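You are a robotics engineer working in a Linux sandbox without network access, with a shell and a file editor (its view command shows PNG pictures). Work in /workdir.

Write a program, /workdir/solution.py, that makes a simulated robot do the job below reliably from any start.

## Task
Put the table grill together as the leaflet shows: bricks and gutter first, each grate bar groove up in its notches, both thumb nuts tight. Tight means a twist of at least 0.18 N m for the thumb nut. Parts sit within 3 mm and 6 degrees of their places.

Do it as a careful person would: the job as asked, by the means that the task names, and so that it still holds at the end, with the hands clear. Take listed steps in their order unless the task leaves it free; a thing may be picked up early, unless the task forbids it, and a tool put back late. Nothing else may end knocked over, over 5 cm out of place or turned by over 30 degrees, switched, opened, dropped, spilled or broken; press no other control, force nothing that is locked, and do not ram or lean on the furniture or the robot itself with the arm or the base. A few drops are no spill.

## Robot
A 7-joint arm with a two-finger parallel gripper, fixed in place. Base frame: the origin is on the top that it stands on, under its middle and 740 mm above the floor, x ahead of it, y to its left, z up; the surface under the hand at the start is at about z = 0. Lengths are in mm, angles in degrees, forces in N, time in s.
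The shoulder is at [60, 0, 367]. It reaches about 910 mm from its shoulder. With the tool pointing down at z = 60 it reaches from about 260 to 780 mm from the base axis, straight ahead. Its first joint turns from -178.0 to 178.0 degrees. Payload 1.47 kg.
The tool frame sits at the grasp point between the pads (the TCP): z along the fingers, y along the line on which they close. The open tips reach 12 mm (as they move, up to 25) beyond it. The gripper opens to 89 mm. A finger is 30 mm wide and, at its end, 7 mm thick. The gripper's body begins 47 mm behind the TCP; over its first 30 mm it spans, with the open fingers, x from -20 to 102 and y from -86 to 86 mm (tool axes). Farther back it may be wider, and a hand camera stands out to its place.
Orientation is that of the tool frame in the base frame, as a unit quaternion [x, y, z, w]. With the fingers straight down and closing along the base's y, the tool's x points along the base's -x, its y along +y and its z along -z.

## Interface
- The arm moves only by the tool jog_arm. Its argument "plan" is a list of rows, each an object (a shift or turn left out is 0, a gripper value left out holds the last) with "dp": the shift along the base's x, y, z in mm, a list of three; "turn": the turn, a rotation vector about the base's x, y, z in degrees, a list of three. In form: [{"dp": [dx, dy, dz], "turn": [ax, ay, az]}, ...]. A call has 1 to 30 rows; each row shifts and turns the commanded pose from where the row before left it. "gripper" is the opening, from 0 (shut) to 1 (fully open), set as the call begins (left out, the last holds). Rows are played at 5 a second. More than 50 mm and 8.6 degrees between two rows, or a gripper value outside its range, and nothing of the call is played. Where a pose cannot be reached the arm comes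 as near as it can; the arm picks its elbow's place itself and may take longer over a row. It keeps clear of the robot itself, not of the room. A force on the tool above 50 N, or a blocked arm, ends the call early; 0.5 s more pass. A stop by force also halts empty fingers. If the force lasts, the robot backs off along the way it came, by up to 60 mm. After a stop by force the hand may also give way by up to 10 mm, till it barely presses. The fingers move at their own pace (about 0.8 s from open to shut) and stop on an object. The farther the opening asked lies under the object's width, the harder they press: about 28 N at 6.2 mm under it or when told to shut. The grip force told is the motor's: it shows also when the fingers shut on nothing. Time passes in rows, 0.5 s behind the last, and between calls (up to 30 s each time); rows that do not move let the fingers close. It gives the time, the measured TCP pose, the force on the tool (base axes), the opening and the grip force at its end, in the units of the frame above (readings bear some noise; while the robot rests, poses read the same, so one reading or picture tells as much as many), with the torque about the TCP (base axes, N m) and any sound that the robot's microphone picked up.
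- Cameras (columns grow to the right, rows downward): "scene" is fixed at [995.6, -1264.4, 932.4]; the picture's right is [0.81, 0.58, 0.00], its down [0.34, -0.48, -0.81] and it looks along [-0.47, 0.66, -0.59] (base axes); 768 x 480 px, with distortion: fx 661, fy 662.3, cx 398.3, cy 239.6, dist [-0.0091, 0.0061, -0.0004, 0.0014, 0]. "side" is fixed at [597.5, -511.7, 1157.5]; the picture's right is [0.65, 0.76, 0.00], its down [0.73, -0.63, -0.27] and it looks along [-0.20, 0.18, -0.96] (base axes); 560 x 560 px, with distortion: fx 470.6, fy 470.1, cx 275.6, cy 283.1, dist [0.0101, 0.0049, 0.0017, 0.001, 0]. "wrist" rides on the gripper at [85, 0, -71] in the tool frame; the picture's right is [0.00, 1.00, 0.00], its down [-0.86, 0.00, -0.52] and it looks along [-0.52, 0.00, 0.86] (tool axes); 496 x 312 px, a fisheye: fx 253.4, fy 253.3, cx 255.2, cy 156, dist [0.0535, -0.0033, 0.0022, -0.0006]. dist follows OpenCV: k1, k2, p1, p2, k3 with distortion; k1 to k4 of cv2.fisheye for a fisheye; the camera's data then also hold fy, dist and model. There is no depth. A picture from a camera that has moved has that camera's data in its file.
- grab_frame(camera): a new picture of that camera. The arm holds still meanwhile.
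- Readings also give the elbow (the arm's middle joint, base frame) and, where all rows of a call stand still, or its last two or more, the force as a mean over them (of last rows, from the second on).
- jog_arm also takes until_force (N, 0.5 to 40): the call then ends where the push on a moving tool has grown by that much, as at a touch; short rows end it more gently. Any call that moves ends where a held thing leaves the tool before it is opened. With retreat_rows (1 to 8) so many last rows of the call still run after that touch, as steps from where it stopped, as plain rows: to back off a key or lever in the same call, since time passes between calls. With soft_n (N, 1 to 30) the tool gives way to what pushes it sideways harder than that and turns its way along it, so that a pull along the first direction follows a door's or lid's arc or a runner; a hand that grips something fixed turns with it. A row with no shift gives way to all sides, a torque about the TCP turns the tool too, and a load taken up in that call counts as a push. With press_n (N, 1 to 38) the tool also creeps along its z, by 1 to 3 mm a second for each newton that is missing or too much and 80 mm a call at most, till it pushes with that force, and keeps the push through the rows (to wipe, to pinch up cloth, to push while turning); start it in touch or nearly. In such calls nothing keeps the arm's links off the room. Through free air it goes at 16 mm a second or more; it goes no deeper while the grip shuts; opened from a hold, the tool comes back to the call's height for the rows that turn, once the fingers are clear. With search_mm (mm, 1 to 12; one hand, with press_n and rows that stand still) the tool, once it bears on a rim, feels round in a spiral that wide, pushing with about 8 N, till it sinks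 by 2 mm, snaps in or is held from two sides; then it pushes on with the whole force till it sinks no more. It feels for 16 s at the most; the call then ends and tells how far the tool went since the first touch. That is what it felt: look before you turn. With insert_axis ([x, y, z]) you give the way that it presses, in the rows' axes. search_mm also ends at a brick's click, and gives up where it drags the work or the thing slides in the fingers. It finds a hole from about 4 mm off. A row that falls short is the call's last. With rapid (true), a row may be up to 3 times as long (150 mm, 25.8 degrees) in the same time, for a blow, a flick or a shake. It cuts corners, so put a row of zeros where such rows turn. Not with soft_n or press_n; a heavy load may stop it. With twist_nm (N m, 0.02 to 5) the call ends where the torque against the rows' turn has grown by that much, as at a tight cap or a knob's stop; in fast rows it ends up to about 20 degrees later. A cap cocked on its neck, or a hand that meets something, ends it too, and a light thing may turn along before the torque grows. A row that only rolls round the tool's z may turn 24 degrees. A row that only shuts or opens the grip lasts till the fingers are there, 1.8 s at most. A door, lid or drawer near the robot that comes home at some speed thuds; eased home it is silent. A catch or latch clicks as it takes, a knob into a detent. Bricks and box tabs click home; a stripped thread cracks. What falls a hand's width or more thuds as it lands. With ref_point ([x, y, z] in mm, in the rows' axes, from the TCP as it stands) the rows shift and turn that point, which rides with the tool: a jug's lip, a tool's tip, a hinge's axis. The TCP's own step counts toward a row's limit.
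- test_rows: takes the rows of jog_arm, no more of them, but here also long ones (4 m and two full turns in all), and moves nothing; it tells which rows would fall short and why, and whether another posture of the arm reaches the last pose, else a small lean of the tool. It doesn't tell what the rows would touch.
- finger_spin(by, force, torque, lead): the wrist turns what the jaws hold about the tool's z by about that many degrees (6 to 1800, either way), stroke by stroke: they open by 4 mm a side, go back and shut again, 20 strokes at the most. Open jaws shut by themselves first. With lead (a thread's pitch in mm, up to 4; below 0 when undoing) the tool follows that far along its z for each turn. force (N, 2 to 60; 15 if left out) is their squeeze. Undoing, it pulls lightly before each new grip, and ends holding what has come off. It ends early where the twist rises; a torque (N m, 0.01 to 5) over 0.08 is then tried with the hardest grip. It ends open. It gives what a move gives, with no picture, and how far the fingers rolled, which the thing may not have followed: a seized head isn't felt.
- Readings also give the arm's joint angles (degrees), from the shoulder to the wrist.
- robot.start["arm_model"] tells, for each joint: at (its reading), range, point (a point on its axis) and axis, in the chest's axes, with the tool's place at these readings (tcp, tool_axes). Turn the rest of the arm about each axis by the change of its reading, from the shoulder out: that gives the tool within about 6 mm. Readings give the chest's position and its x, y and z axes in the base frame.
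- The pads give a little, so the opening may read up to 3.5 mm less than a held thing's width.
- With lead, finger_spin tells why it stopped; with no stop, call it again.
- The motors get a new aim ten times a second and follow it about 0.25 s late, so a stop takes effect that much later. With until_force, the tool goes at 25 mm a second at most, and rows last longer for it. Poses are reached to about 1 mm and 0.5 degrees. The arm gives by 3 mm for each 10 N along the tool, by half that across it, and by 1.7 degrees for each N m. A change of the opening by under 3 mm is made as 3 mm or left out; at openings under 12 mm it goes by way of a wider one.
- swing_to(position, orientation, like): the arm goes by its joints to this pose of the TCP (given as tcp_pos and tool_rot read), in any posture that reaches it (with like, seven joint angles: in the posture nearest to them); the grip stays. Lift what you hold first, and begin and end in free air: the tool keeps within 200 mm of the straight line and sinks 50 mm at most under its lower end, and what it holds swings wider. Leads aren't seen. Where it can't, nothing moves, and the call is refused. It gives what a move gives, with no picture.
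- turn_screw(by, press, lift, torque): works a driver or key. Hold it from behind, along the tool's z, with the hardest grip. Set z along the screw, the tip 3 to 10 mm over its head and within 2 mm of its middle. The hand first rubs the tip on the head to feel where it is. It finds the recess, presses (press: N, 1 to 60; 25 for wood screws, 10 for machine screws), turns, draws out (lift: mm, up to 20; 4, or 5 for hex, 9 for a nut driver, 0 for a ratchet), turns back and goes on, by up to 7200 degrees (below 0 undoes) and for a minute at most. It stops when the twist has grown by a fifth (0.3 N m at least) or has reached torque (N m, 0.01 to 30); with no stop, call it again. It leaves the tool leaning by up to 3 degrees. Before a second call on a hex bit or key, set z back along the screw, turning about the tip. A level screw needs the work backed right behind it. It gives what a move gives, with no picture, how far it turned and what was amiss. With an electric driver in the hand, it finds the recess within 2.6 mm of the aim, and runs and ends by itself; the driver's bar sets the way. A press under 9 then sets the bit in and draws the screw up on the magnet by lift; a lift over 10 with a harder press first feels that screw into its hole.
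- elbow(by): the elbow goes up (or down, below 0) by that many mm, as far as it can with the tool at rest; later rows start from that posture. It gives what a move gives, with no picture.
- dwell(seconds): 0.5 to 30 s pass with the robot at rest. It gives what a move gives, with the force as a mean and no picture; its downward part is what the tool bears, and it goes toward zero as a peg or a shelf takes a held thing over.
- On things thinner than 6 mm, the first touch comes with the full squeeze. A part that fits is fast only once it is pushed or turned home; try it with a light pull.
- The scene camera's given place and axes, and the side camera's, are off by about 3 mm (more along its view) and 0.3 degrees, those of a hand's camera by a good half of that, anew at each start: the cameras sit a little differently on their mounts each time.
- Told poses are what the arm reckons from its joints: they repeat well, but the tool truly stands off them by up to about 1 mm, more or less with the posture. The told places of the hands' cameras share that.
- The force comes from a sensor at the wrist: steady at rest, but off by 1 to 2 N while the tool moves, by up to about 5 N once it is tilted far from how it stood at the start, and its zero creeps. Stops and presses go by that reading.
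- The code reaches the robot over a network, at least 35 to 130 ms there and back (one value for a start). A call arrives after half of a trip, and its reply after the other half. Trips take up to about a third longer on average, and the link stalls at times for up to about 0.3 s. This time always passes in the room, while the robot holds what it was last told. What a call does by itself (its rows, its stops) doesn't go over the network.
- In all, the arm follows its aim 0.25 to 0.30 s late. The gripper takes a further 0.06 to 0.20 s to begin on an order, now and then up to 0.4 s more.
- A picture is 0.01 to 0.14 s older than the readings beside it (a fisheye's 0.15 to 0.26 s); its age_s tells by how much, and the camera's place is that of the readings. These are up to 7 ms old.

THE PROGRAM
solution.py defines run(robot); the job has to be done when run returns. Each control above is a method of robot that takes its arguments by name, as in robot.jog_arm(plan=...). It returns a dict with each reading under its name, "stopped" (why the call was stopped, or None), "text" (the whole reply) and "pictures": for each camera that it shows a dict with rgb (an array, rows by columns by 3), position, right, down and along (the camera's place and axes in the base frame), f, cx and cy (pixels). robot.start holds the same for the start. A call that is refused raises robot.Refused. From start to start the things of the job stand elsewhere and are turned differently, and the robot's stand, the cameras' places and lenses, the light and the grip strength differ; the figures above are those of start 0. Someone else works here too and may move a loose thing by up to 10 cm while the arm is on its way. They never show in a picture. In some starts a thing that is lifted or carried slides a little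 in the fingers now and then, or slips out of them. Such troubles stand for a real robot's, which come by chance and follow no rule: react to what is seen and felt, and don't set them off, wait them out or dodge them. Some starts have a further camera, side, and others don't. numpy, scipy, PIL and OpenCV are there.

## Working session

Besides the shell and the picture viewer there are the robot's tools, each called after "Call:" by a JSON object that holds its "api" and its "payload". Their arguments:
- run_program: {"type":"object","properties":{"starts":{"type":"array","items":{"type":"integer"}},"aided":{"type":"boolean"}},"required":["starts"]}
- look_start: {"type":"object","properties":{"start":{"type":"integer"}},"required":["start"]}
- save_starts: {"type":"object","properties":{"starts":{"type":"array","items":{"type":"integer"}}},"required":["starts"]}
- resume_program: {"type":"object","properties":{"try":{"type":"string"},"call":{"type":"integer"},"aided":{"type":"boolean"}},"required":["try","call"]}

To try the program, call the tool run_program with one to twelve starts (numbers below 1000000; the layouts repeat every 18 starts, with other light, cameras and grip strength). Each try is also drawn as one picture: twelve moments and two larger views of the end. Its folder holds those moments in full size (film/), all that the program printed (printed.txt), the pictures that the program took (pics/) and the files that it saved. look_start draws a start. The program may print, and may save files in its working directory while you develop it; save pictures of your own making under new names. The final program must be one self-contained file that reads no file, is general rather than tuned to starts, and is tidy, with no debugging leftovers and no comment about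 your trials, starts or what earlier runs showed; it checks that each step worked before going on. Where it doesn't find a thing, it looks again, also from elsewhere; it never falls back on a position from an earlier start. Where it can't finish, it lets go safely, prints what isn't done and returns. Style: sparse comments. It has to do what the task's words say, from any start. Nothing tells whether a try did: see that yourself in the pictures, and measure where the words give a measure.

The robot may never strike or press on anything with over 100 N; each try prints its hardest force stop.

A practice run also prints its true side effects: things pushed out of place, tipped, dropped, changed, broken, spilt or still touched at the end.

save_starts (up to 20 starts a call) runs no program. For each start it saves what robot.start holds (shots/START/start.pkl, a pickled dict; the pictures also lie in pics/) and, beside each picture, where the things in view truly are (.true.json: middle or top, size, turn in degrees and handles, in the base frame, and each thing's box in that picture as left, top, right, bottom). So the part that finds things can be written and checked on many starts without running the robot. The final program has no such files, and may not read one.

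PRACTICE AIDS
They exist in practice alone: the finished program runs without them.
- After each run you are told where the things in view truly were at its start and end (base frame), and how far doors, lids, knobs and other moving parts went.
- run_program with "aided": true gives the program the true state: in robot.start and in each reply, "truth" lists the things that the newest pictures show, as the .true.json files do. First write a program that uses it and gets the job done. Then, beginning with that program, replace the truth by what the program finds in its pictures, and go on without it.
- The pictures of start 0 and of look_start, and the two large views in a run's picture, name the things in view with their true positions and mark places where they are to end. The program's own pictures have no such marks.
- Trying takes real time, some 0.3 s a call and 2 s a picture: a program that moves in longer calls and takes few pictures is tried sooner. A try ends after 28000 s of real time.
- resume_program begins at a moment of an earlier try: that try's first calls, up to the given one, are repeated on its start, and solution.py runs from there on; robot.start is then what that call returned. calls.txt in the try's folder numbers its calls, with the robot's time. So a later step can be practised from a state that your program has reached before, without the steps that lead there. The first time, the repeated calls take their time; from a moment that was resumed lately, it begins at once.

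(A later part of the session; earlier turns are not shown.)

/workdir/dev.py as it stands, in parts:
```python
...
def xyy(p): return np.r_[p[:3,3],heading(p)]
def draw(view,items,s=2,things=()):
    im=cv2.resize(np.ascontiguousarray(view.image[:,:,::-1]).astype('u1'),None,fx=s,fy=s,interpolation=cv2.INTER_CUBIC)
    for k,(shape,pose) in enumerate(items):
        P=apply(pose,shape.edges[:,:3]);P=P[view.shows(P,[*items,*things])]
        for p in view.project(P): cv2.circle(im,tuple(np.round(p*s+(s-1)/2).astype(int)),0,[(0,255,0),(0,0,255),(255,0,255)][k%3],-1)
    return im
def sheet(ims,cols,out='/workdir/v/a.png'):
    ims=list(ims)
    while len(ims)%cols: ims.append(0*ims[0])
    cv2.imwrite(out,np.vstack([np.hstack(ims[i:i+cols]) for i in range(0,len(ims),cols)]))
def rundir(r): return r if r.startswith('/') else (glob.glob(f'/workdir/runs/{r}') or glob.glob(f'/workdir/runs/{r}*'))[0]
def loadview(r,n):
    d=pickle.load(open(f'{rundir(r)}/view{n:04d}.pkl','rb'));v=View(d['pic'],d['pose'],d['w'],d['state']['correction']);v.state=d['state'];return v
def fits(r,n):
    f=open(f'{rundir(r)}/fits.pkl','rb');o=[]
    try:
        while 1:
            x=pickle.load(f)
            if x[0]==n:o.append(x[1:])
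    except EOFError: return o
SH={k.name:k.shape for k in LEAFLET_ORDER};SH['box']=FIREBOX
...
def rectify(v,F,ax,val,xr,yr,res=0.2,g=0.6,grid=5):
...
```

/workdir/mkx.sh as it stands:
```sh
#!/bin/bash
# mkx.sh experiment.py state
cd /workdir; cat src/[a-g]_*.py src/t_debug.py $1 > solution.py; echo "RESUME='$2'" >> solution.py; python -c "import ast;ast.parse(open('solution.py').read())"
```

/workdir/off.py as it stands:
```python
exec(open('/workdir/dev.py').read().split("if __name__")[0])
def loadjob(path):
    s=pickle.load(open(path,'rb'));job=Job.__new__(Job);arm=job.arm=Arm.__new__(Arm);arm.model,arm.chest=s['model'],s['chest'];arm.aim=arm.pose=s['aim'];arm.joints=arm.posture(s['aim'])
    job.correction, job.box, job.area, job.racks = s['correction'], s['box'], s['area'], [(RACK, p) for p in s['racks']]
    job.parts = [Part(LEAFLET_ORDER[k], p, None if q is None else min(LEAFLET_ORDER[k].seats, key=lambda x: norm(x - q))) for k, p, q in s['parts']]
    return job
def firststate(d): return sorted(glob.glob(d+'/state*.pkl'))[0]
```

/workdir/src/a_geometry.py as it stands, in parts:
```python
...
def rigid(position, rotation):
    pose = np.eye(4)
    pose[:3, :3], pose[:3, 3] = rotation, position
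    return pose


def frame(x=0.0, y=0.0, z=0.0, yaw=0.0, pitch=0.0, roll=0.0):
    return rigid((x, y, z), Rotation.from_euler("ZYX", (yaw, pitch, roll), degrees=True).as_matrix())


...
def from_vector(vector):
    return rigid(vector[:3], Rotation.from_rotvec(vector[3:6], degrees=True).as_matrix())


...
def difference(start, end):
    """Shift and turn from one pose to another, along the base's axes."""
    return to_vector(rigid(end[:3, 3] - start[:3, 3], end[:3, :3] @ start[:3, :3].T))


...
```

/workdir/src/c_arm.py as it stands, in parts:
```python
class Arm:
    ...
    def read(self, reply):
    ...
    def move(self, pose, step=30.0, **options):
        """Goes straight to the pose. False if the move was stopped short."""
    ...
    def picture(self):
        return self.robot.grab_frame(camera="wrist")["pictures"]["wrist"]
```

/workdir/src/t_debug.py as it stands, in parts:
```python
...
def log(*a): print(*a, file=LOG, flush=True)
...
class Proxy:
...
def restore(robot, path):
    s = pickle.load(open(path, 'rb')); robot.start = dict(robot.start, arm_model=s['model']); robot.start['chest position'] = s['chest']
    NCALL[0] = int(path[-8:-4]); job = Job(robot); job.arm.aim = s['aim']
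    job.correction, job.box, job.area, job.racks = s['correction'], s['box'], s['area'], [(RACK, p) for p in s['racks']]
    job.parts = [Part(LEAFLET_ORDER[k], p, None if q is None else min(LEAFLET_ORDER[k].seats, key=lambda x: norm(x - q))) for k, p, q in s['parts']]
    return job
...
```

Call:
{"api": "run_program", "payload": {"starts": [18,19,20,21], "aided": true}}

```text
start 18: the program ran to its end; ended at 704 s after 477 calls; force stops 1, the hardest at 50 N; side effects: none; picture: runs/022_start18/film.png
truly, at the start (base frame, mm): grill firebox middle [273.0, -298.0, 58.0], turned 85.0 degrees; firebrick middle [457.0, -461.0, 11.0], turned -177.0 degrees; firebrick middle [488.0, -374.0, 11.0], turned 174.0 degrees; firebrick middle [483.0, -288.0, 11.0], turned -179.0 degrees; fat gutter middle [235.0, 107.0, 11.0], turned -177.0 degrees; notched rail middle [314.0, -58.0, 20.0], turned 176.0 degrees; notched rail middle [317.0, -13.0, 20.0], turned 176.0 degrees; wind shield middle [320.0, 32.0, 50.0], turned 176.0 degrees; grate bar middle [483.0, -606.0, 18.0], turned -175.0 degrees; grate bar middle [447.0, -610.0, 18.0], turned -175.0 degrees; grate bar middle [412.0, -613.0, 18.0], turned -175.0 degrees; grate bar middle [376.0, -616.0, 18.0], turned -175.0 degrees; grate bar middle [340.0, -620.0, 18.0], turned -175.0 degrees; grate bar middle [304.0, -623.0, 18.0], turned -175.0 degrees; grate bar middle [268.0, -626.0, 18.0], turned -175.0 degrees; grate bar middle [232.0, -630.0, 18.0], turned -175.0 degrees
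truly, at the end (base frame, mm): grill firebox middle [273.0, -299.0, 58.0], turned 85.0 degrees; firebrick middle [253.0, -298.0, 40.0], turned -95.0 degrees; firebrick middle [245.0, -375.0, 40.0], turned 85.0 degrees; firebrick middle [260.0, -218.0, 40.0], turned -95.0 degrees; fat gutter middle [367.0, -308.0, 57.0], turned 85.0 degrees; notched rail middle [317.0, -304.0, 79.0], turned 85.0 degrees; notched rail middle [228.0, -295.0, 79.0], turned 84.0 degrees; wind shield middle [320.0, 32.0, 50.0], turned 176.0 degrees; grate bar middle [483.0, -606.0, 18.0], turned -175.0 degrees; grate bar middle [263.0, -404.0, 90.0], turned 84.0 degrees; grate bar middle [266.0, -374.0, 90.0], turned 84.0 degrees; grate bar middle [269.0, -344.0, 90.0], turned -95.0 degrees; grate bar middle [271.0, -314.0, 90.0], turned -96.0 degrees; grate bar middle [275.0, -285.0, 90.0], turned -95.0 degrees; grate bar middle [276.0, -255.0, 90.0], turned -96.0 degrees; grate bar middle [280.0, -224.0, 90.0], turned -96.0 degrees
{kind.name} could not be put in place")
<run_path>.Trouble: the grate bar could not be put in place

start 19: the program ran to its end; ended at 184 s after 109 calls; force stops 0; side effects: tg comb tipped; ss dish was pushed out of place; tg gutter is still touched; picture: runs/022_start19/film.png
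truly, at the start (base frame, mm): grill firebox middle [287.0, -323.0, 58.0], turned 92.0 degrees; firebrick middle [485.0, -478.0, 11.0], turned -180.0 degrees; firebrick middle [466.0, -401.0, 11.0], turned -178.0 degrees; firebrick middle [488.0, -284.0, 11.0], turned -178.0 degrees; fat gutter middle [292.0, 111.0, 11.0], turned 177.0 degrees; notched rail middle [269.0, -69.0, 20.0], turned 168.0 degrees; notched rail middle [278.0, -25.0, 20.0], turned 168.0 degrees; wind shield middle [288.0, 20.0, 50.0], turned 168.0 degrees; grate bar middle [421.0, -636.0, 18.0], turned -177.0 degrees; grate bar middle [385.0, -637.0, 18.0], turned -177.0 degrees; grate bar middle [349.0, -639.0, 18.0], turned -177.0 degrees; grate bar middle [313.0, -641.0, 18.0], turned -177.0 degrees; grate bar middle [277.0, -643.0, 18.0], turned -177.0 degrees; grate bar middle [241.0, -645.0, 18.0], turned -177.0 degrees; grate bar middle [205.0, -647.0, 18.0], turned -177.0 degrees; grate bar middle [170.0, -648.0, 18.0], turned -177.0 degrees
truly, at the end (base frame, mm): grill firebox middle [321.0, -523.0, 58.0], turned 115.0 degrees; firebrick middle [303.0, -531.0, 40.0], turned -65.0 degrees; firebrick middle [336.0, -603.0, 40.0], turned 115.0 degrees; firebrick middle [269.0, -459.0, 40.0], turned -65.0 degrees; fat gutter middle [315.0, -336.0, 150.0], turned -132.0 degrees; notched rail middle [301.0, -348.0, 22.0], turned -171.0 degrees; notched rail middle [299.0, -351.0, 68.0], turned -170.0 degrees; wind shield middle [311.0, -383.0, 116.0], turned -166.0 degrees; grate bar middle [445.0, -713.0, 18.0], turned -164.0 degrees; grate bar middle [412.0, -728.0, 18.0], turned -165.0 degrees; grate bar middle [382.0, -741.0, 18.0], turned -170.0 degrees; grate bar middle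 [348.0, -757.0, 18.0], turned -169.0 degrees; grate bar middle [322.0, -768.0, 18.0], turned -175.0 degrees; grate bar middle [291.0, -780.0, 18.0], turned -179.0 degrees; grate bar middle [234.0, -775.0, 18.0], turned -161.0 degrees; grate bar middle [199.0, -783.0, 18.0], turned -162.0 degrees
aise Trouble("the firebox is not where it was")
<run_path>.Trouble: the firebox is not where it was

start 20: the program ran to its end; ended at 689 s after 452 calls; force stops 0; side effects: none; picture: runs/022_start20/film.png
truly, at the start (base frame, mm): grill firebox middle [256.0, -311.0, 58.0], turned 85.0 degrees; firebrick middle [479.0, -464.0, 11.0], turned -171.0 degrees; firebrick middle [471.0, -371.0, 11.0], turned 169.0 degrees; firebrick middle [463.0, -285.0, 11.0], turned 168.0 degrees; fat gutter middle [268.0, 108.0, 11.0], turned -174.0 degrees; notched rail middle [302.0, -72.0, 20.0], turned -174.0 degrees; notched rail middle [297.0, -27.0, 20.0], turned -174.0 degrees; wind shield middle [292.0, 18.0, 50.0], turned -174.0 degrees; grate bar middle [476.0, -646.0, 18.0], turned 176.0 degrees; grate bar middle [440.0, -644.0, 18.0], turned 176.0 degrees; grate bar middle [405.0, -641.0, 18.0], turned 176.0 degrees; grate bar middle [369.0, -639.0, 18.0], turned 176.0 degrees; grate bar middle [333.0, -636.0, 18.0], turned 176.0 degrees; grate bar middle [297.0, -634.0, 18.0], turned 176.0 degrees; grate bar middle [261.0, -631.0, 18.0], turned 176.0 degrees; grate bar middle [225.0, -629.0, 18.0], turned 176.0 degrees
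truly, at the end (base frame, mm): grill firebox middle [256.0, -311.0, 58.0], turned 85.0 degrees; firebrick middle [235.0, -309.0, 40.0], turned -96.0 degrees; firebrick middle [228.0, -386.0, 40.0], turned 84.0 degrees; firebrick middle [243.0, -230.0, 40.0], turned -96.0 degrees; fat gutter middle [351.0, -319.0, 57.0], turned -95.0 degrees; notched rail middle [300.0, -316.0, 79.0], turned 85.0 degrees; notched rail middle [211.0, -306.0, 79.0], turned 84.0 degrees; wind shield middle [292.0, 18.0, 50.0], turned -174.0 degrees; grate bar middle [244.0, -415.0, 90.0], turned 84.0 degrees; grate bar middle [247.0, -386.0, 90.0], turned 84.0 degrees; grate bar middle [251.0, -356.0, 90.0], turned 84.0 degrees; grate bar middle [253.0, -326.0, 90.0], turned 85.0 degrees; grate bar middle [256.0, -296.0, 90.0], turned 85.0 degrees; grate bar middle [260.0, -267.0, 90.0], turned -96.0 degrees; grate bar middle [263.0, -236.0, 90.0], turned -95.0 degrees; grate bar middle [266.0, -206.0, 90.0], turned -95.0 degrees
pproach
    raise Trouble(f"no {kind.name} was found")
<run_path>.Trouble: no wind shield was found

start 21: the program ran to its end; ended at 668 s after 447 calls; force stops 0; side effects: none; picture: runs/022_start21/film.png
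truly, at the start (base frame, mm): grill firebox middle [243.0, -357.0, 58.0], turned 86.0 degrees; firebrick middle [451.0, -509.0, 11.0], turned -177.0 degrees; firebrick middle [482.0, -419.0, 11.0], turned 179.0 degrees; firebrick middle [435.0, -347.0, 11.0], turned 180.0 degrees; fat gutter middle [255.0, 56.0, 11.0], turned -178.0 degrees; notched rail middle [287.0, -111.0, 20.0], turned 179.0 degrees; notched rail middle [288.0, -66.0, 20.0], turned 179.0 degrees; wind shield middle [289.0, -20.0, 50.0], turned 179.0 degrees; grate bar middle [422.0, -676.0, 18.0], turned -178.0 degrees; grate bar middle [386.0, -677.0, 18.0], turned -178.0 degrees; grate bar middle [350.0, -678.0, 18.0], turned -178.0 degrees; grate bar middle [314.0, -680.0, 18.0], turned -178.0 degrees; grate bar middle [278.0, -681.0, 18.0], turned -178.0 degrees; grate bar middle [242.0, -682.0, 18.0], turned -178.0 degrees; grate bar middle [206.0, -683.0, 18.0], turned -178.0 degrees; grate bar middle [170.0, -685.0, 18.0], turned -178.0 degrees
truly, at the end (base frame, mm): grill firebox middle [243.0, -357.0, 58.0], turned 86.0 degrees; firebrick middle [223.0, -356.0, 40.0], turned -94.0 degrees; firebrick middle [218.0, -434.0, 40.0], turned 86.0 degrees; firebrick middle [229.0, -278.0, 40.0], turned 86.0 degrees; fat gutter middle [339.0, -364.0, 57.0], turned -94.0 degrees; notched rail middle [288.0, -361.0, 79.0], turned 86.0 degrees; notched rail middle [198.0, -354.0, 79.0], turned 86.0 degrees; wind shield middle [289.0, -20.0, 50.0], turned 179.0 degrees; grate bar middle [235.0, -462.0, 90.0], turned 85.0 degrees; grate bar middle [237.0, -433.0, 90.0], turned 86.0 degrees; grate bar middle [240.0, -402.0, 90.0], turned 86.0 degrees; grate bar middle [241.0, -372.0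, 90.0], turned 86.0 degrees; grate bar middle [244.0, -343.0, 90.0], turned 86.0 degrees; grate bar middle [246.0, -312.0, 90.0], turned 86.0 degrees; grate bar middle [248.0, -283.0, 90.0], turned 86.0 degrees; grate bar middle [250.0, -253.0, 90.0], turned -95.0 degrees
pproach
    raise Trouble(f"no {kind.name} was found")
<run_path>.Trouble: no wind shield was found
```

View /workdir/runs/022_start19/film.png

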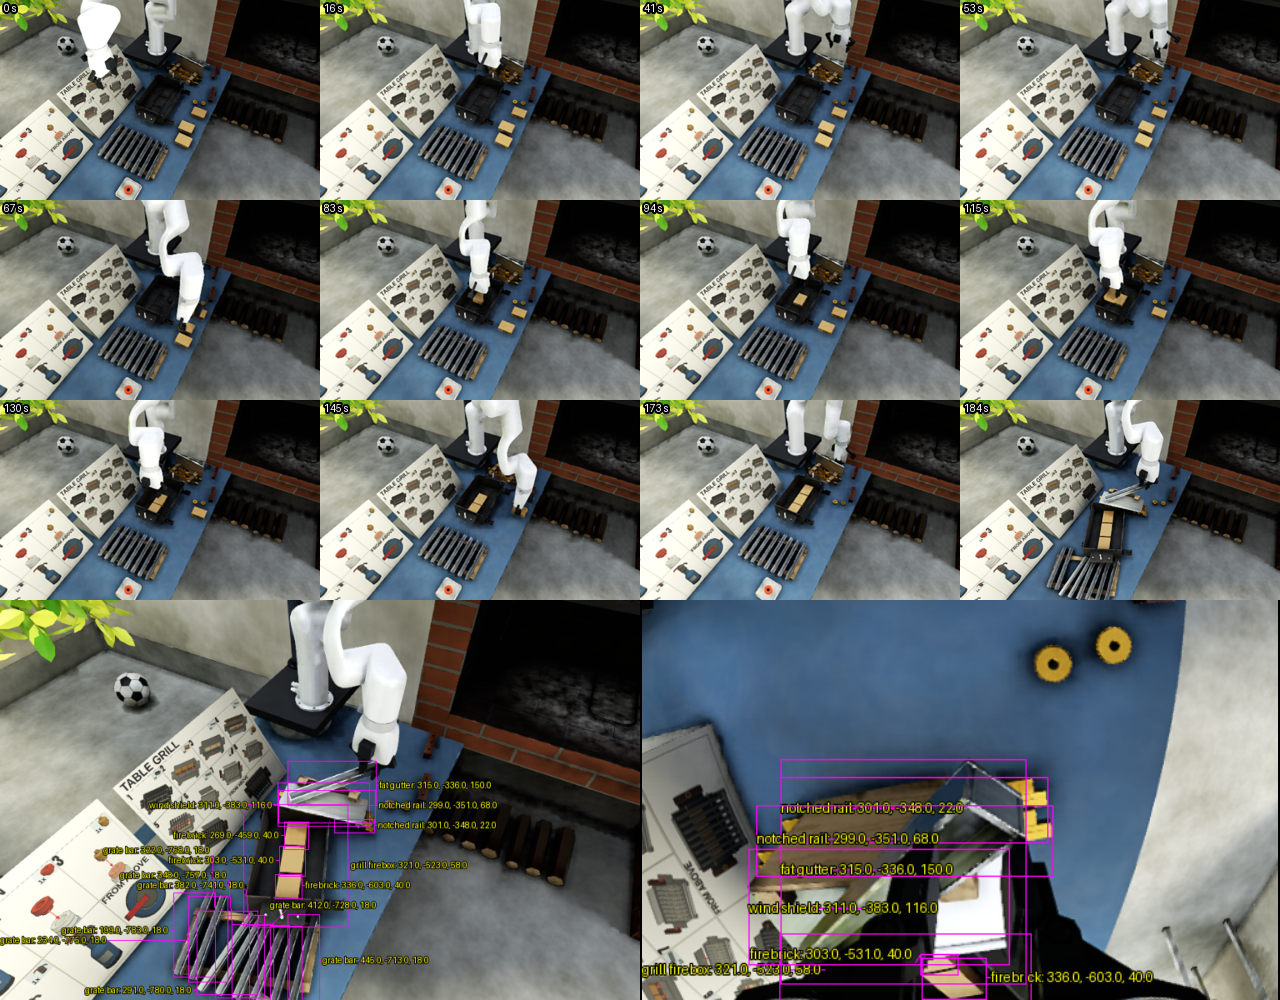

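```bash
cd /workdir; grep PREP runs/022*/log.txt | cut -c9-; awk '/DONE firebrick/{n++} n>=3' runs/022_start19/log.txt | grep -v "refine\|slide\|^  File\|search" | cut -c1-170 | head -30
```

```text
_start18/log.txt:PREPARED call 36 [-1.2  -0.03 -3.05  0.11  0.1   0.02] [0, 0, 0, 0, 0, 0, 0]
_start19/log.txt:PREPARED call 36 [-0.44  1.2  -1.08  0.01  0.17 -0.07] [0, 0, 0, 0, 0, 0, 0]
_start20/log.txt:PREPARED call 36 [-0.29 -0.33 -1.31  0.06  0.07  0.06] [0, 0, 0, 0, 0, 0, 0]
_start21/log.txt:PREPARED call 33 [-0.22  0.49  0.32 -0.01  0.   -0.06] [0, 0, 0, 0, 0, 0, 0]
DONE firebrick call 96 real 157
  plan fat gutter grip 0 take psi -3 give psi 92
    #97 t=165.4 jog_arm 3 {'gripper': 0.1463963963963964} p=[265.1, -244.9, 192.0] w=13.2/0.1 F=[-0.1, 0.3, -0.1] M=[-0.04, -0.01, 0.0] 
    #98 t=167.5 swing_to 0 {} p=[325.0, 97.5, 188.9] w=13.2/0.1 F=[0.4, 0.4, -0.2] M=[-0.03, 0.05, 0.02] 
    #99 t=168.6 jog_arm 2 {} p=[325.3, 97.2, 189.0] w=13.2/0.1 F=[0.3, 0.4, -0.2] M=[-0.04, 0.04, 0.02] 
  LOOK 100 aim error [-0.38 -0.16  0.45  0.06  0.05 -0.07]
    #101 t=170.5 jog_arm 5 {} p=[325.3, 97.6, 63.5] w=13.2/0.1 F=[0.2, 0.4, 0.0] M=[-0.05, 0.04, 0.0] 
    #102 t=173.2 jog_arm 10 {'until_force': 5} p=[324.9, 97.3, 33.5] w=13.2/0.1 F=[0.1, 0.2, 0.1] M=[-0.03, 0.02, 0.0] 
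    #103 t=174.8 jog_arm 3 {'gripper': 0.0} p=[324.9, 97.3, 33.6] w=2.9/25.5 F=[-0.2, 0.3, 0.3] M=[-0.04, 0.15, 0.01] 
    #104 t=176.0 jog_arm 3 {} p=[324.9, 96.9, 57.1] w=2.9/25.0 F=[0.1, 0.3, -1.0] M=[-0.04, -0.06, 0.01] 
    #105 t=177.7 jog_arm 5 {} p=[325.5, 96.8, 188.9] w=2.9/25.0 F=[1.1, 0.1, -2.2] M=[-0.07, -0.2, 0.02] 
    #106 t=180.7 swing_to 0 {} p=[384.6, -276.0, 186.9] w=26.0/27.5 F=[-8.7, 32.8, 12.2] M=[-0.08, 2.22, -5.73] 
    #107 t=181.8 jog_arm 2 {} p=[385.0, -276.3, 186.9] w=26.4/27.5 F=[-7.8, 29.8, 11.3] M=[-0.04, 2.13, -5.32] 
  LOOK 108 aim error [-8.64  8.36 -1.71  0.55  4.85 -5.04]
Traceback (most recent call last):
<run_path>.Trouble: the firebox is not where it was
```

```bash
cd /workdir; ls runs/022_start19/film; cat > t.py <<'E'
exec(open('/workdir/off.py').read())
ims=[draw(loadview('022_start19',n),[],2) for n in (100,24)]
f=sorted(glob.glob('runs/022_start19/film/*'))
a=cv2.imread([x for x in f if 'scene' in x or 1][10]);print(a.shape)
b=cv2.imread('shots/1/pics/000_scene.png')
ims+=[cv2.resize(x[:240,200:582],(992,624),interpolation=cv2.INTER_CUBIC) for x in (a,b)]
sheet(ims,2)
E
rm -f v/a.png; python t.py
```

```text
00_0s.png
01_16s.png
02_41s.png
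03_53s.png
04_67s.png
05_83s.png
06_94s.png
07_115s.png
08_130s.png
09_145s.png
10_173s.png
11_184s.png
(400, 640, 3)
```

View /workdir/v/a.png

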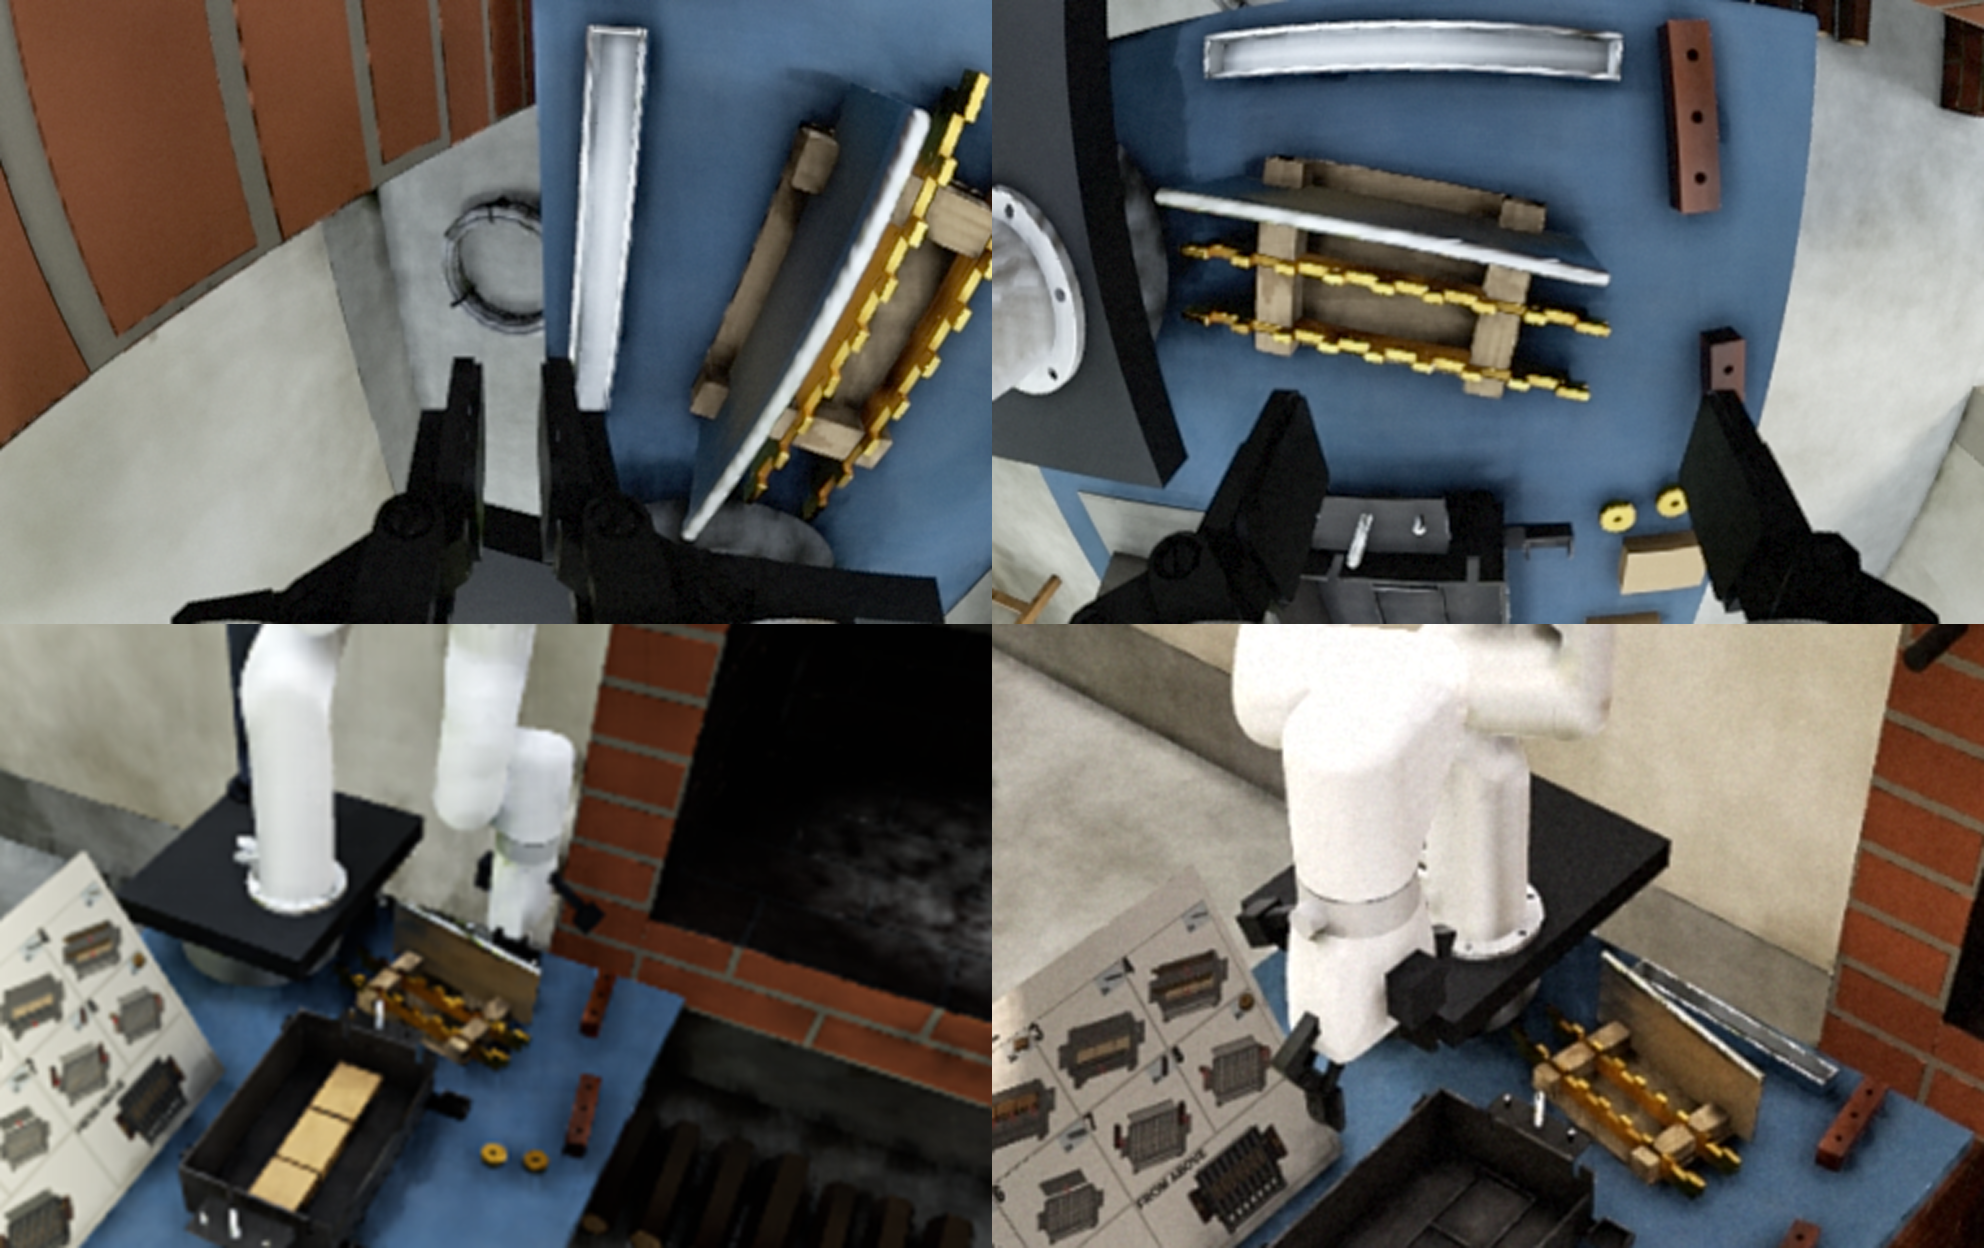

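```bash
cd /workdir; grep -h "LOOK" runs/022_start19/log.txt | head -12 | cut -c1-12 | tr '\n' ' '; cat > t.py <<'E'
exec(open('/workdir/off.py').read())
ims=[]
for s in (18,19,20,21):
    d=f'022_start{s}';n=int(firststate(rundir(d))[-8:-4])-3;v=loadview(d,n);print(xyy(v.camera))
    ims.append(rectify(v,np.eye(4),'z',103,(40,280),(-200,220),res=0.6,g=0.5,grid=20))
sheet(ims,4)
E
rm -f v/a.png; python t.py
```

```text
  LOOK 3 aim   LOOK 6 aim   LOOK 9 aim   LOOK 12 ai   LOOK 15 ai   LOOK 18 ai   LOOK 21 ai   LOOK 24 ai   LOOK 27 ai   LOOK 30 ai   LOOK 33 ai   LOOK 36 ai [331.92  94.24 307.58   0.01]
[346.77  65.8  306.1    0.14]
[314.72  82.13 306.06  -0.13]
[302.49  34.56 305.14   0.09]
```

View /workdir/v/a.png

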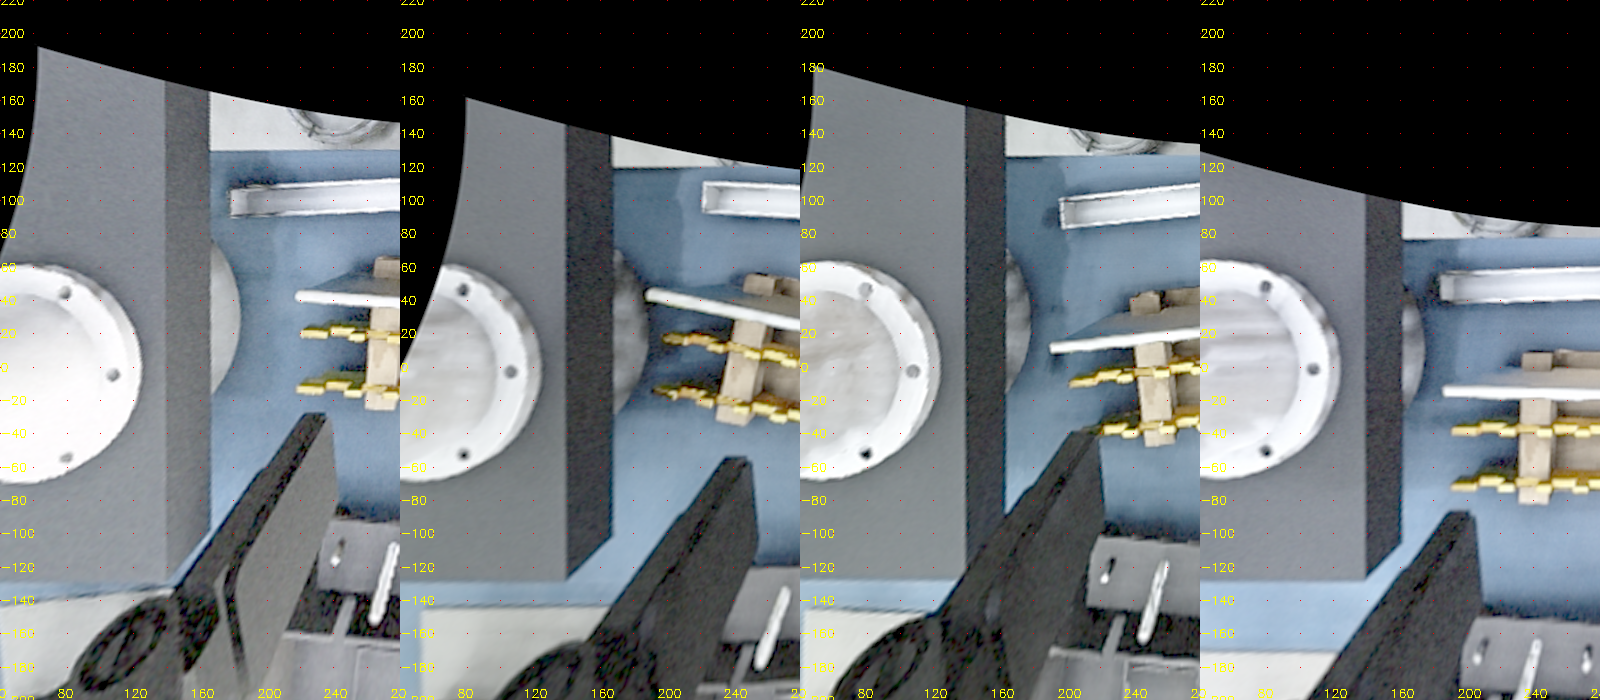

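```bash
cd /workdir; grep -n "^ *10[2-6]" runs/022_start19/calls.txt | cut -c1-260; cat > src/x1.py <<'E'
def run(robot):
    job=restore(Proxy(robot),RESUME);arm=job.arm;arm.aim=arm.pose;start=arm.pose
    high=rigid((325.5,96.8,188.9),(frame(roll=20)@start)[:3,:3]);ch=difference(start,high);ims=[]
    for f in (0,0.2,0.4,0.6,0.8,1):
        arm.move(rigid(start[:3,3]+f*ch[:3],from_vector(f*ch)[:3,:3]@start[:3,:3]));print(f,arm.pose[2,3],arm.force,arm.torque,arm.width)
        a=robot.grab_frame(camera='scene')['pictures']['scene']['rgb'];b=arm.picture()['rgb']
        ims.append(np.vstack([cv2.resize(a[40:200,330:530],(400,320)),b[:,48:448]]))
    cv2.imwrite('lift.png',np.vstack([np.hstack(ims[:3]),np.hstack(ims[3:])])[:,:,::-1])
E
./mkx.sh src/x1.py /workdir/runs/022_start19/state0096.pkl
```

```text
102:102 173.2 s jog_arm
103:103 174.8 s jog_arm
104:104 176.0 s jog_arm
105:105 177.7 s jog_arm
106:106 180.7 s swing_to
```

Call:
{"api": "resume_program", "payload": {"try": "022_start19", "call": 104}}

```text
start 19: the program ran to its end; ended at 184 s after 18 calls; force stops 0; side effects: tg gutter is still touched; picture: runs/023_start19/film.png
truly, at the start (base frame, mm): grill firebox middle [287.0, -323.0, 58.0], turned 92.0 degrees; firebrick middle [485.0, -478.0, 11.0], turned -180.0 degrees; firebrick middle [466.0, -401.0, 11.0], turned -178.0 degrees; firebrick middle [488.0, -284.0, 11.0], turned -178.0 degrees; fat gutter middle [292.0, 111.0, 11.0], turned 177.0 degrees; notched rail middle [269.0, -69.0, 20.0], turned 168.0 degrees; notched rail middle [278.0, -25.0, 20.0], turned 168.0 degrees; wind shield middle [288.0, 20.0, 50.0], turned 168.0 degrees; grate bar middle [421.0, -636.0, 18.0], turned -177.0 degrees; grate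 bar middle [385.0, -637.0, 18.0], turned -177.0 degrees; grate bar middle [349.0, -639.0, 18.0], turned -177.0 degrees; grate bar middle [313.0, -641.0, 18.0], turned -177.0 degrees; grate bar middle [277.0, -643.0, 18.0], turned -177.0 degrees; grate bar middle [241.0, -645.0, 18.0], turned -177.0 degrees; grate bar middle [205.0, -647.0, 18.0], turned -177.0 degrees; grate bar middle [170.0, -648.0, 18.0], turned -177.0 degrees
truly, at the end (base frame, mm): grill firebox middle [287.0, -323.0, 58.0], turned 92.0 degrees; firebrick middle [268.0, -325.0, 40.0], turned -88.0 degrees; firebrick middle [270.0, -402.0, 40.0], turned 92.0 degrees; firebrick middle [265.0, -245.0, 40.0], turned -88.0 degrees; fat gutter middle [250.0, 133.0, 137.0], turned 168.0 degrees; notched rail middle [269.0, -69.0, 20.0], turned 168.0 degrees; notched rail middle [278.0, -25.0, 20.0], turned 168.0 degrees; wind shield middle [288.0, 20.0, 50.0], turned 168.0 degrees; grate bar middle [421.0, -636.0, 18.0], turned -177.0 degrees; grate bar middle [385.0, -637.0, 18.0], turned -177.0 degrees; grate bar middle [349.0, -639.0, 18.0], turned -177.0 degrees; grate bar middle [313.0, -641.0, 18.0], turned -177.0 degrees; grate bar middle [277.0, -643.0, 18.0], turned -177.0 degrees; grate bar middle [241.0, -645.0, 18.0], turned -177.0 degrees; grate bar middle [205.0, -647.0, 18.0], turned -177.0 degrees; grate bar middle [170.0, -648.0, 18.0], turned -177.0 degrees
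0 57.1 [ 0.1  0.3 -0.9] [-0.04 -0.07  0.  ] 2.9
0.2 84.0 [ 0.2  0.4 -2.2] [-0.1  -0.3  -0.01] 2.9
0.4 110.2 [ 0.5  0.1 -2.3] [-0.12 -0.32  0.04] 3.3
0.6 136.1 [ 0.  -0.2 -3.2] [-0.2  -0.39  0.14] 3.3
0.8 163.5 [ 1.7  0.4 -2. ] [-0.14 -0.37 -0.02] 2.9
1 189.5 [ 1.4  0.5 -1.1] [-0.08  0.05  0.04] 2.9
```

View /workdir/runs/023_start19/lift.png

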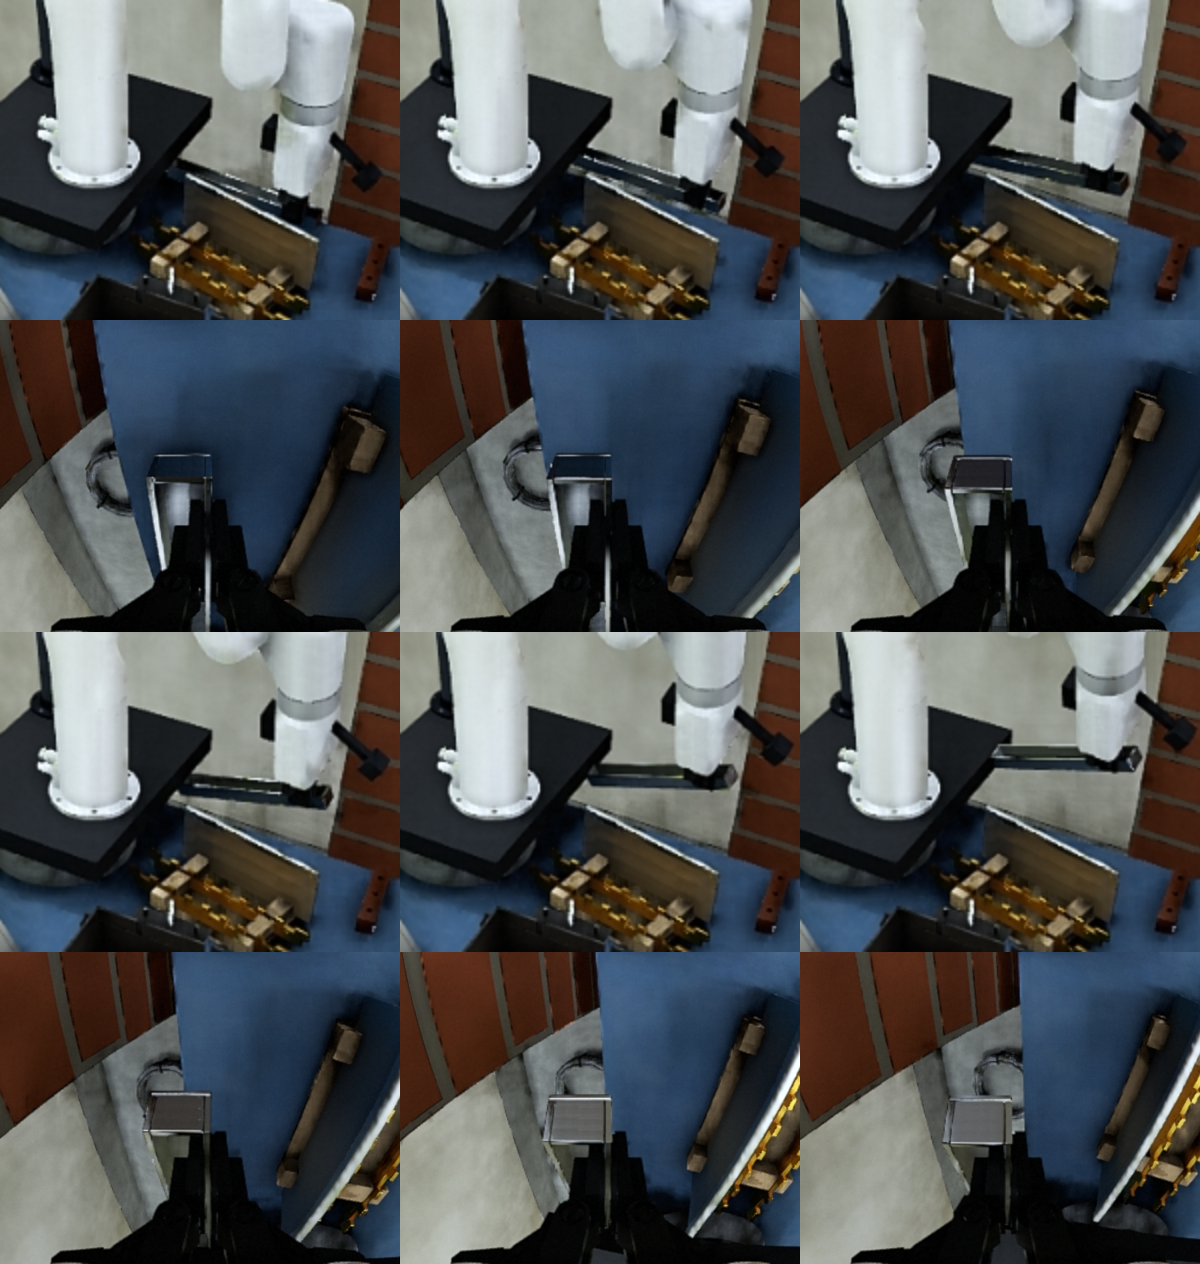

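```bash
cd /workdir; cat > sm.py <<'E'
import sys,re,glob
for d in sorted(glob.glob(f'/workdir/runs/{sys.argv[1]}*'),key=lambda x:int(x.split('start')[1])):
    L=open(d+'/log.txt').read().split('\n');out=[];cur=''
    for l in L:
        if l.startswith('  LOWER'): cur+=l.split()[2]+('' if 'True' in l else '!')+','
        if l.startswith('PUT BACK'): cur+='PB,'
        if l.startswith('  plan'): cur+='.'
        if 'left the tool' in l: cur+='LOST,'
        if l.startswith('  HELD') and 'False' in l: cur+='NH,'
        if l.startswith('  SEATED False'): cur+='NS,'
        if l.startswith('    #') and 'stopped' in l and 'as much as' not in l and 'twist' not in l and 'left the' not in l: cur+='['+l.split()[0]+']'
        if 'sound' in l: cur+='(snd)'
        if l.startswith('DONE'): out.append(l.split()[2 if l.split()[2]!='call' else 1][:3]+cur[1:].rstrip(','));cur=''
    print(d.split('_start')[-1],' '.join(out),'|',cur,[x for x in L if 'Trouble:' in x or 'Error' in x][-1:])
E
python sm.py 022; grep -h WINDOW runs/022*/log.txt; awk '/DONE grate/{n++} n>=7' runs/022_start18/log.txt | grep -v "slide\|^  File" | cut -c1-150 | head -16;  for s in 20 21; do awk '/DONE grate/{n++} n>=8' runs/022_start$s/log.txt | grep -v "slide\|^  File\|^    #" | cut -c1-150 | head -7; done
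```

```text
18 fir1 fir1 fir1 gut..1 rai2 rai4 bar1 bar1 bar1 bar1 bar1 bar1 bar1 | ...[#370]................. ['<run_path>.Trouble: the grate bar could not be put in place']
19 fir1 fir1 fir1 | . ['<run_path>.Trouble: the firebox is not where it was']
20 fir3 fir1 fir1 gut2 rai1 rai3 bar1 bar1 bar1 bar1 bar2 bar1 bar1 bar1 | ........ ['<run_path>.Trouble: no wind shield was found']
21 fir1 fir1 fir..1 gut1 rai1 rai1 bar1 bar1 bar1 bar1 bar1 bar1 bar.1 bar1 | ........ ['<run_path>.Trouble: no wind shield was found']
  WINDOW 12 u [ 1.28 -0.31] mid 0.49 v [ 0.27 -1.78] mid -0.75
  WINDOW 22 u [ 0.82 -0.08] mid 0.37 v [-0.14 -1.05] mid -0.60
  WINDOW 22 u [-0.34 -1.04] mid -0.69 v [-0.29 -1.16] mid -0.72
  WINDOW 12 u [ 0.06 -2.01] mid -0.98 v [ 1.14 -1.18] mid -0.02
  WINDOW 22 u [ 0.86 -0.94] mid -0.04 v [1.24 0.13] mid 0.69
  WINDOW 22 u [ 1.02 -0.8 ] mid 0.11 v [1.47 0.57] mid 1.02
  WINDOW 12 u [ 0.98 -0.85] mid 0.07 v [ 0.76 -1.3 ] mid -0.27
  WINDOW 22 u [0.57 0.17] mid 0.37 v [0.94 0.13] mid 0.54
  WINDOW 22 u [ 0.93 -0.57] mid 0.18 v [1.17 0.15] mid 0.66
DONE grate bar call 357 real 562
  plan grate bar grip 0 take psi -84 give psi -5
    #358 t=574.4 jog_arm 3 {'gripper': 0.2927927927927928} p=[301.9, -226.5, 188.9] w=26.5/0.0 F=[-0.2, -0.1, -0.2] M=[0.02, -0.02, 0.0] 
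    #359 t=576.6 swing_to 0 {} p=[125.1, -585.3, 189.1] w=26.5/0.0 F=[0.0, -0.4, 0.0] M=[0.05, 0.0, 0.0] 
    #360 t=577.7 jog_arm 2 {} p=[125.3, -585.2, 188.7] w=26.5/0.0 F=[0.2, -0.3, 0.1] M=[0.04, 0.04, 0.0] 
  LOOK 361 aim error [-0.44 -0.02  0.11  0.01 -0.16  0.07]
  search grate bar [1.23]
  refine grate bar share 0.72 change [ 3.33 -0.94 -0.   -0.   -0.   -0.1 ] at [ 106.82 -546.72   12.  ] -84.01
  refine grate bar share 0.73 change [ 1.56  0.01 -0.   -0.    0.    0.02] at [ 107.8  -555.97   12.  ] -83.99
  plan grate bar grip 0 take psi -84 give psi -5
    #362 t=579.4 jog_arm 3 {'gripper': 0.2927927927927928} p=[125.3, -585.2, 188.7] w=26.5/0.2 F=[0.1, -0.4, 0.1] M=[0.05, 0.02, 0.0] 
    #363 t=580.4 swing_to 0 {} p=[110.2, -577.8, 189.2] w=26.5/0.1 F=[-0.2, -0.5, -0.1] M=[0.07, -0.03, 0.0] 
    #364 t=581.5 jog_arm 2 {} p=[110.3, -577.9, 189.1] w=26.5/0.1 F=[-0.1, -0.4, 0.2] M=[0.06, -0.01, 0.0] 
  LOOK 365 aim error [ 0.2  -0.05  0.51  0.01 -0.16  0.15]
  search grate bar [1.13]
  refine grate bar share 0.68 change [ 0.26 -0.34 -0.    0.    0.    0.08] at [ 107.49 -564.27   12.  ] -83.91
DONE grate bar call 365 real 548
  plan wind shield grip 0 take psi 6 give psi -96
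  LOOK 369 aim error [-0.22 -0.02 -0.07  0.05  0.13  0.15]
  search wind shield [1.22 0.75]
  refine wind shield share 0.54 change [-2.1   0.32  0.   -0.    0.    0.58] at [303.37  22.62   6.  ] 3.33
  refine wind shield share 0.48 change [-0.01  0.2   0.    0.    0.   -0.16] at [311.34  23.28   6.  ] 3.17
  refine wind shield share 0.53 change [-0.92  0.83 -0.    0.   -0.    1.6 ] at [272.59   9.26   6.  ] -0.44
DONE grate bar call 366 real 531
  plan wind shield grip 0 take psi -1 give psi -94
  LOOK 370 aim error [ 0.02  0.06  0.13 -0.19 -0.   -0.02]
  search wind shield [0.93]
  refine wind shield share 0.38 change [-1.72 -1.5  -0.    0.   -0.    2.47] at [268.85 -19.15   6.  ] -6.90
  refine wind shield share 0.39 change [-0.28 -0.02 -0.    0.   -0.    0.28] at [268.82 -19.16   6.  ] -6.62
  search wind shield [1.01 0.95 0.94 0.94 0.94 0.94 0.93 0.93 0.92 0.92 0.92 0.91]
```

```bash
cd /workdir; awk '/PREP/{exit} /LOOK/{n=$2} /search grate/{print n,$0;f=1} /refine grate/&&f&&(++k%2==0){print}' runs/022_start18/log.txt | cut -c1-140 | sed 's/change.*at/at/' | head -14; grep "#370" runs/022_start18/log.txt | cut -c1-200; cat > t.py <<'E'
exec(open('/workdir/off.py').read())
ims=[]
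for s,n in((18,27),(18,365),(20,369),(21,370)):
    v=loadview(f'022_start{s}',n);ims.append(draw(v,[(SH[k],q) for k,p,q in fits(f'022_start{s}',n)][1::2][:9 if s==18 else 1],2))
sheet(ims,2)
E
rm -f v/a.png; python t.py
```

```text
27   search grate bar [1.38 1.37 1.29 1.25 1.21 1.19 1.17 1.03 1.03 0.75 0.63 0.62]
  refine grate bar share 0.88 at [ 268.03 -626.48   12.  ] 95.64
  refine grate bar share 0.93 at [ 232.12 -629.8    12.  ] 95.52
  refine grate bar share 0.97 at [ 303.93 -623.07   12.  ] 95.59
  refine grate bar share 0.90 at [ 411.75 -612.84   12.  ] 95.47
  refine grate bar share 0.99 at [ 340.   -619.59   12.  ] 95.47
  refine grate bar share 0.94 at [ 447.6 -609.    12. ] 95.40
  refine grate bar share 0.72 at [ 375.9  -616.44   12.  ] 95.46
  refine grate bar share 0.46 at [ 123.4 -563.3   12. ] 96.09
    #370 t=587.1 jog_arm 4 {} p=[108.9, -586.5, 88.6] w=26.5/0.1 F=[0.4, 0.0, -0.2] M=[-0.01, 0.07, -0.01] stopped in row 4: the force on the tool passed its limit at 50 N (the  stops so far=1, the ha
```

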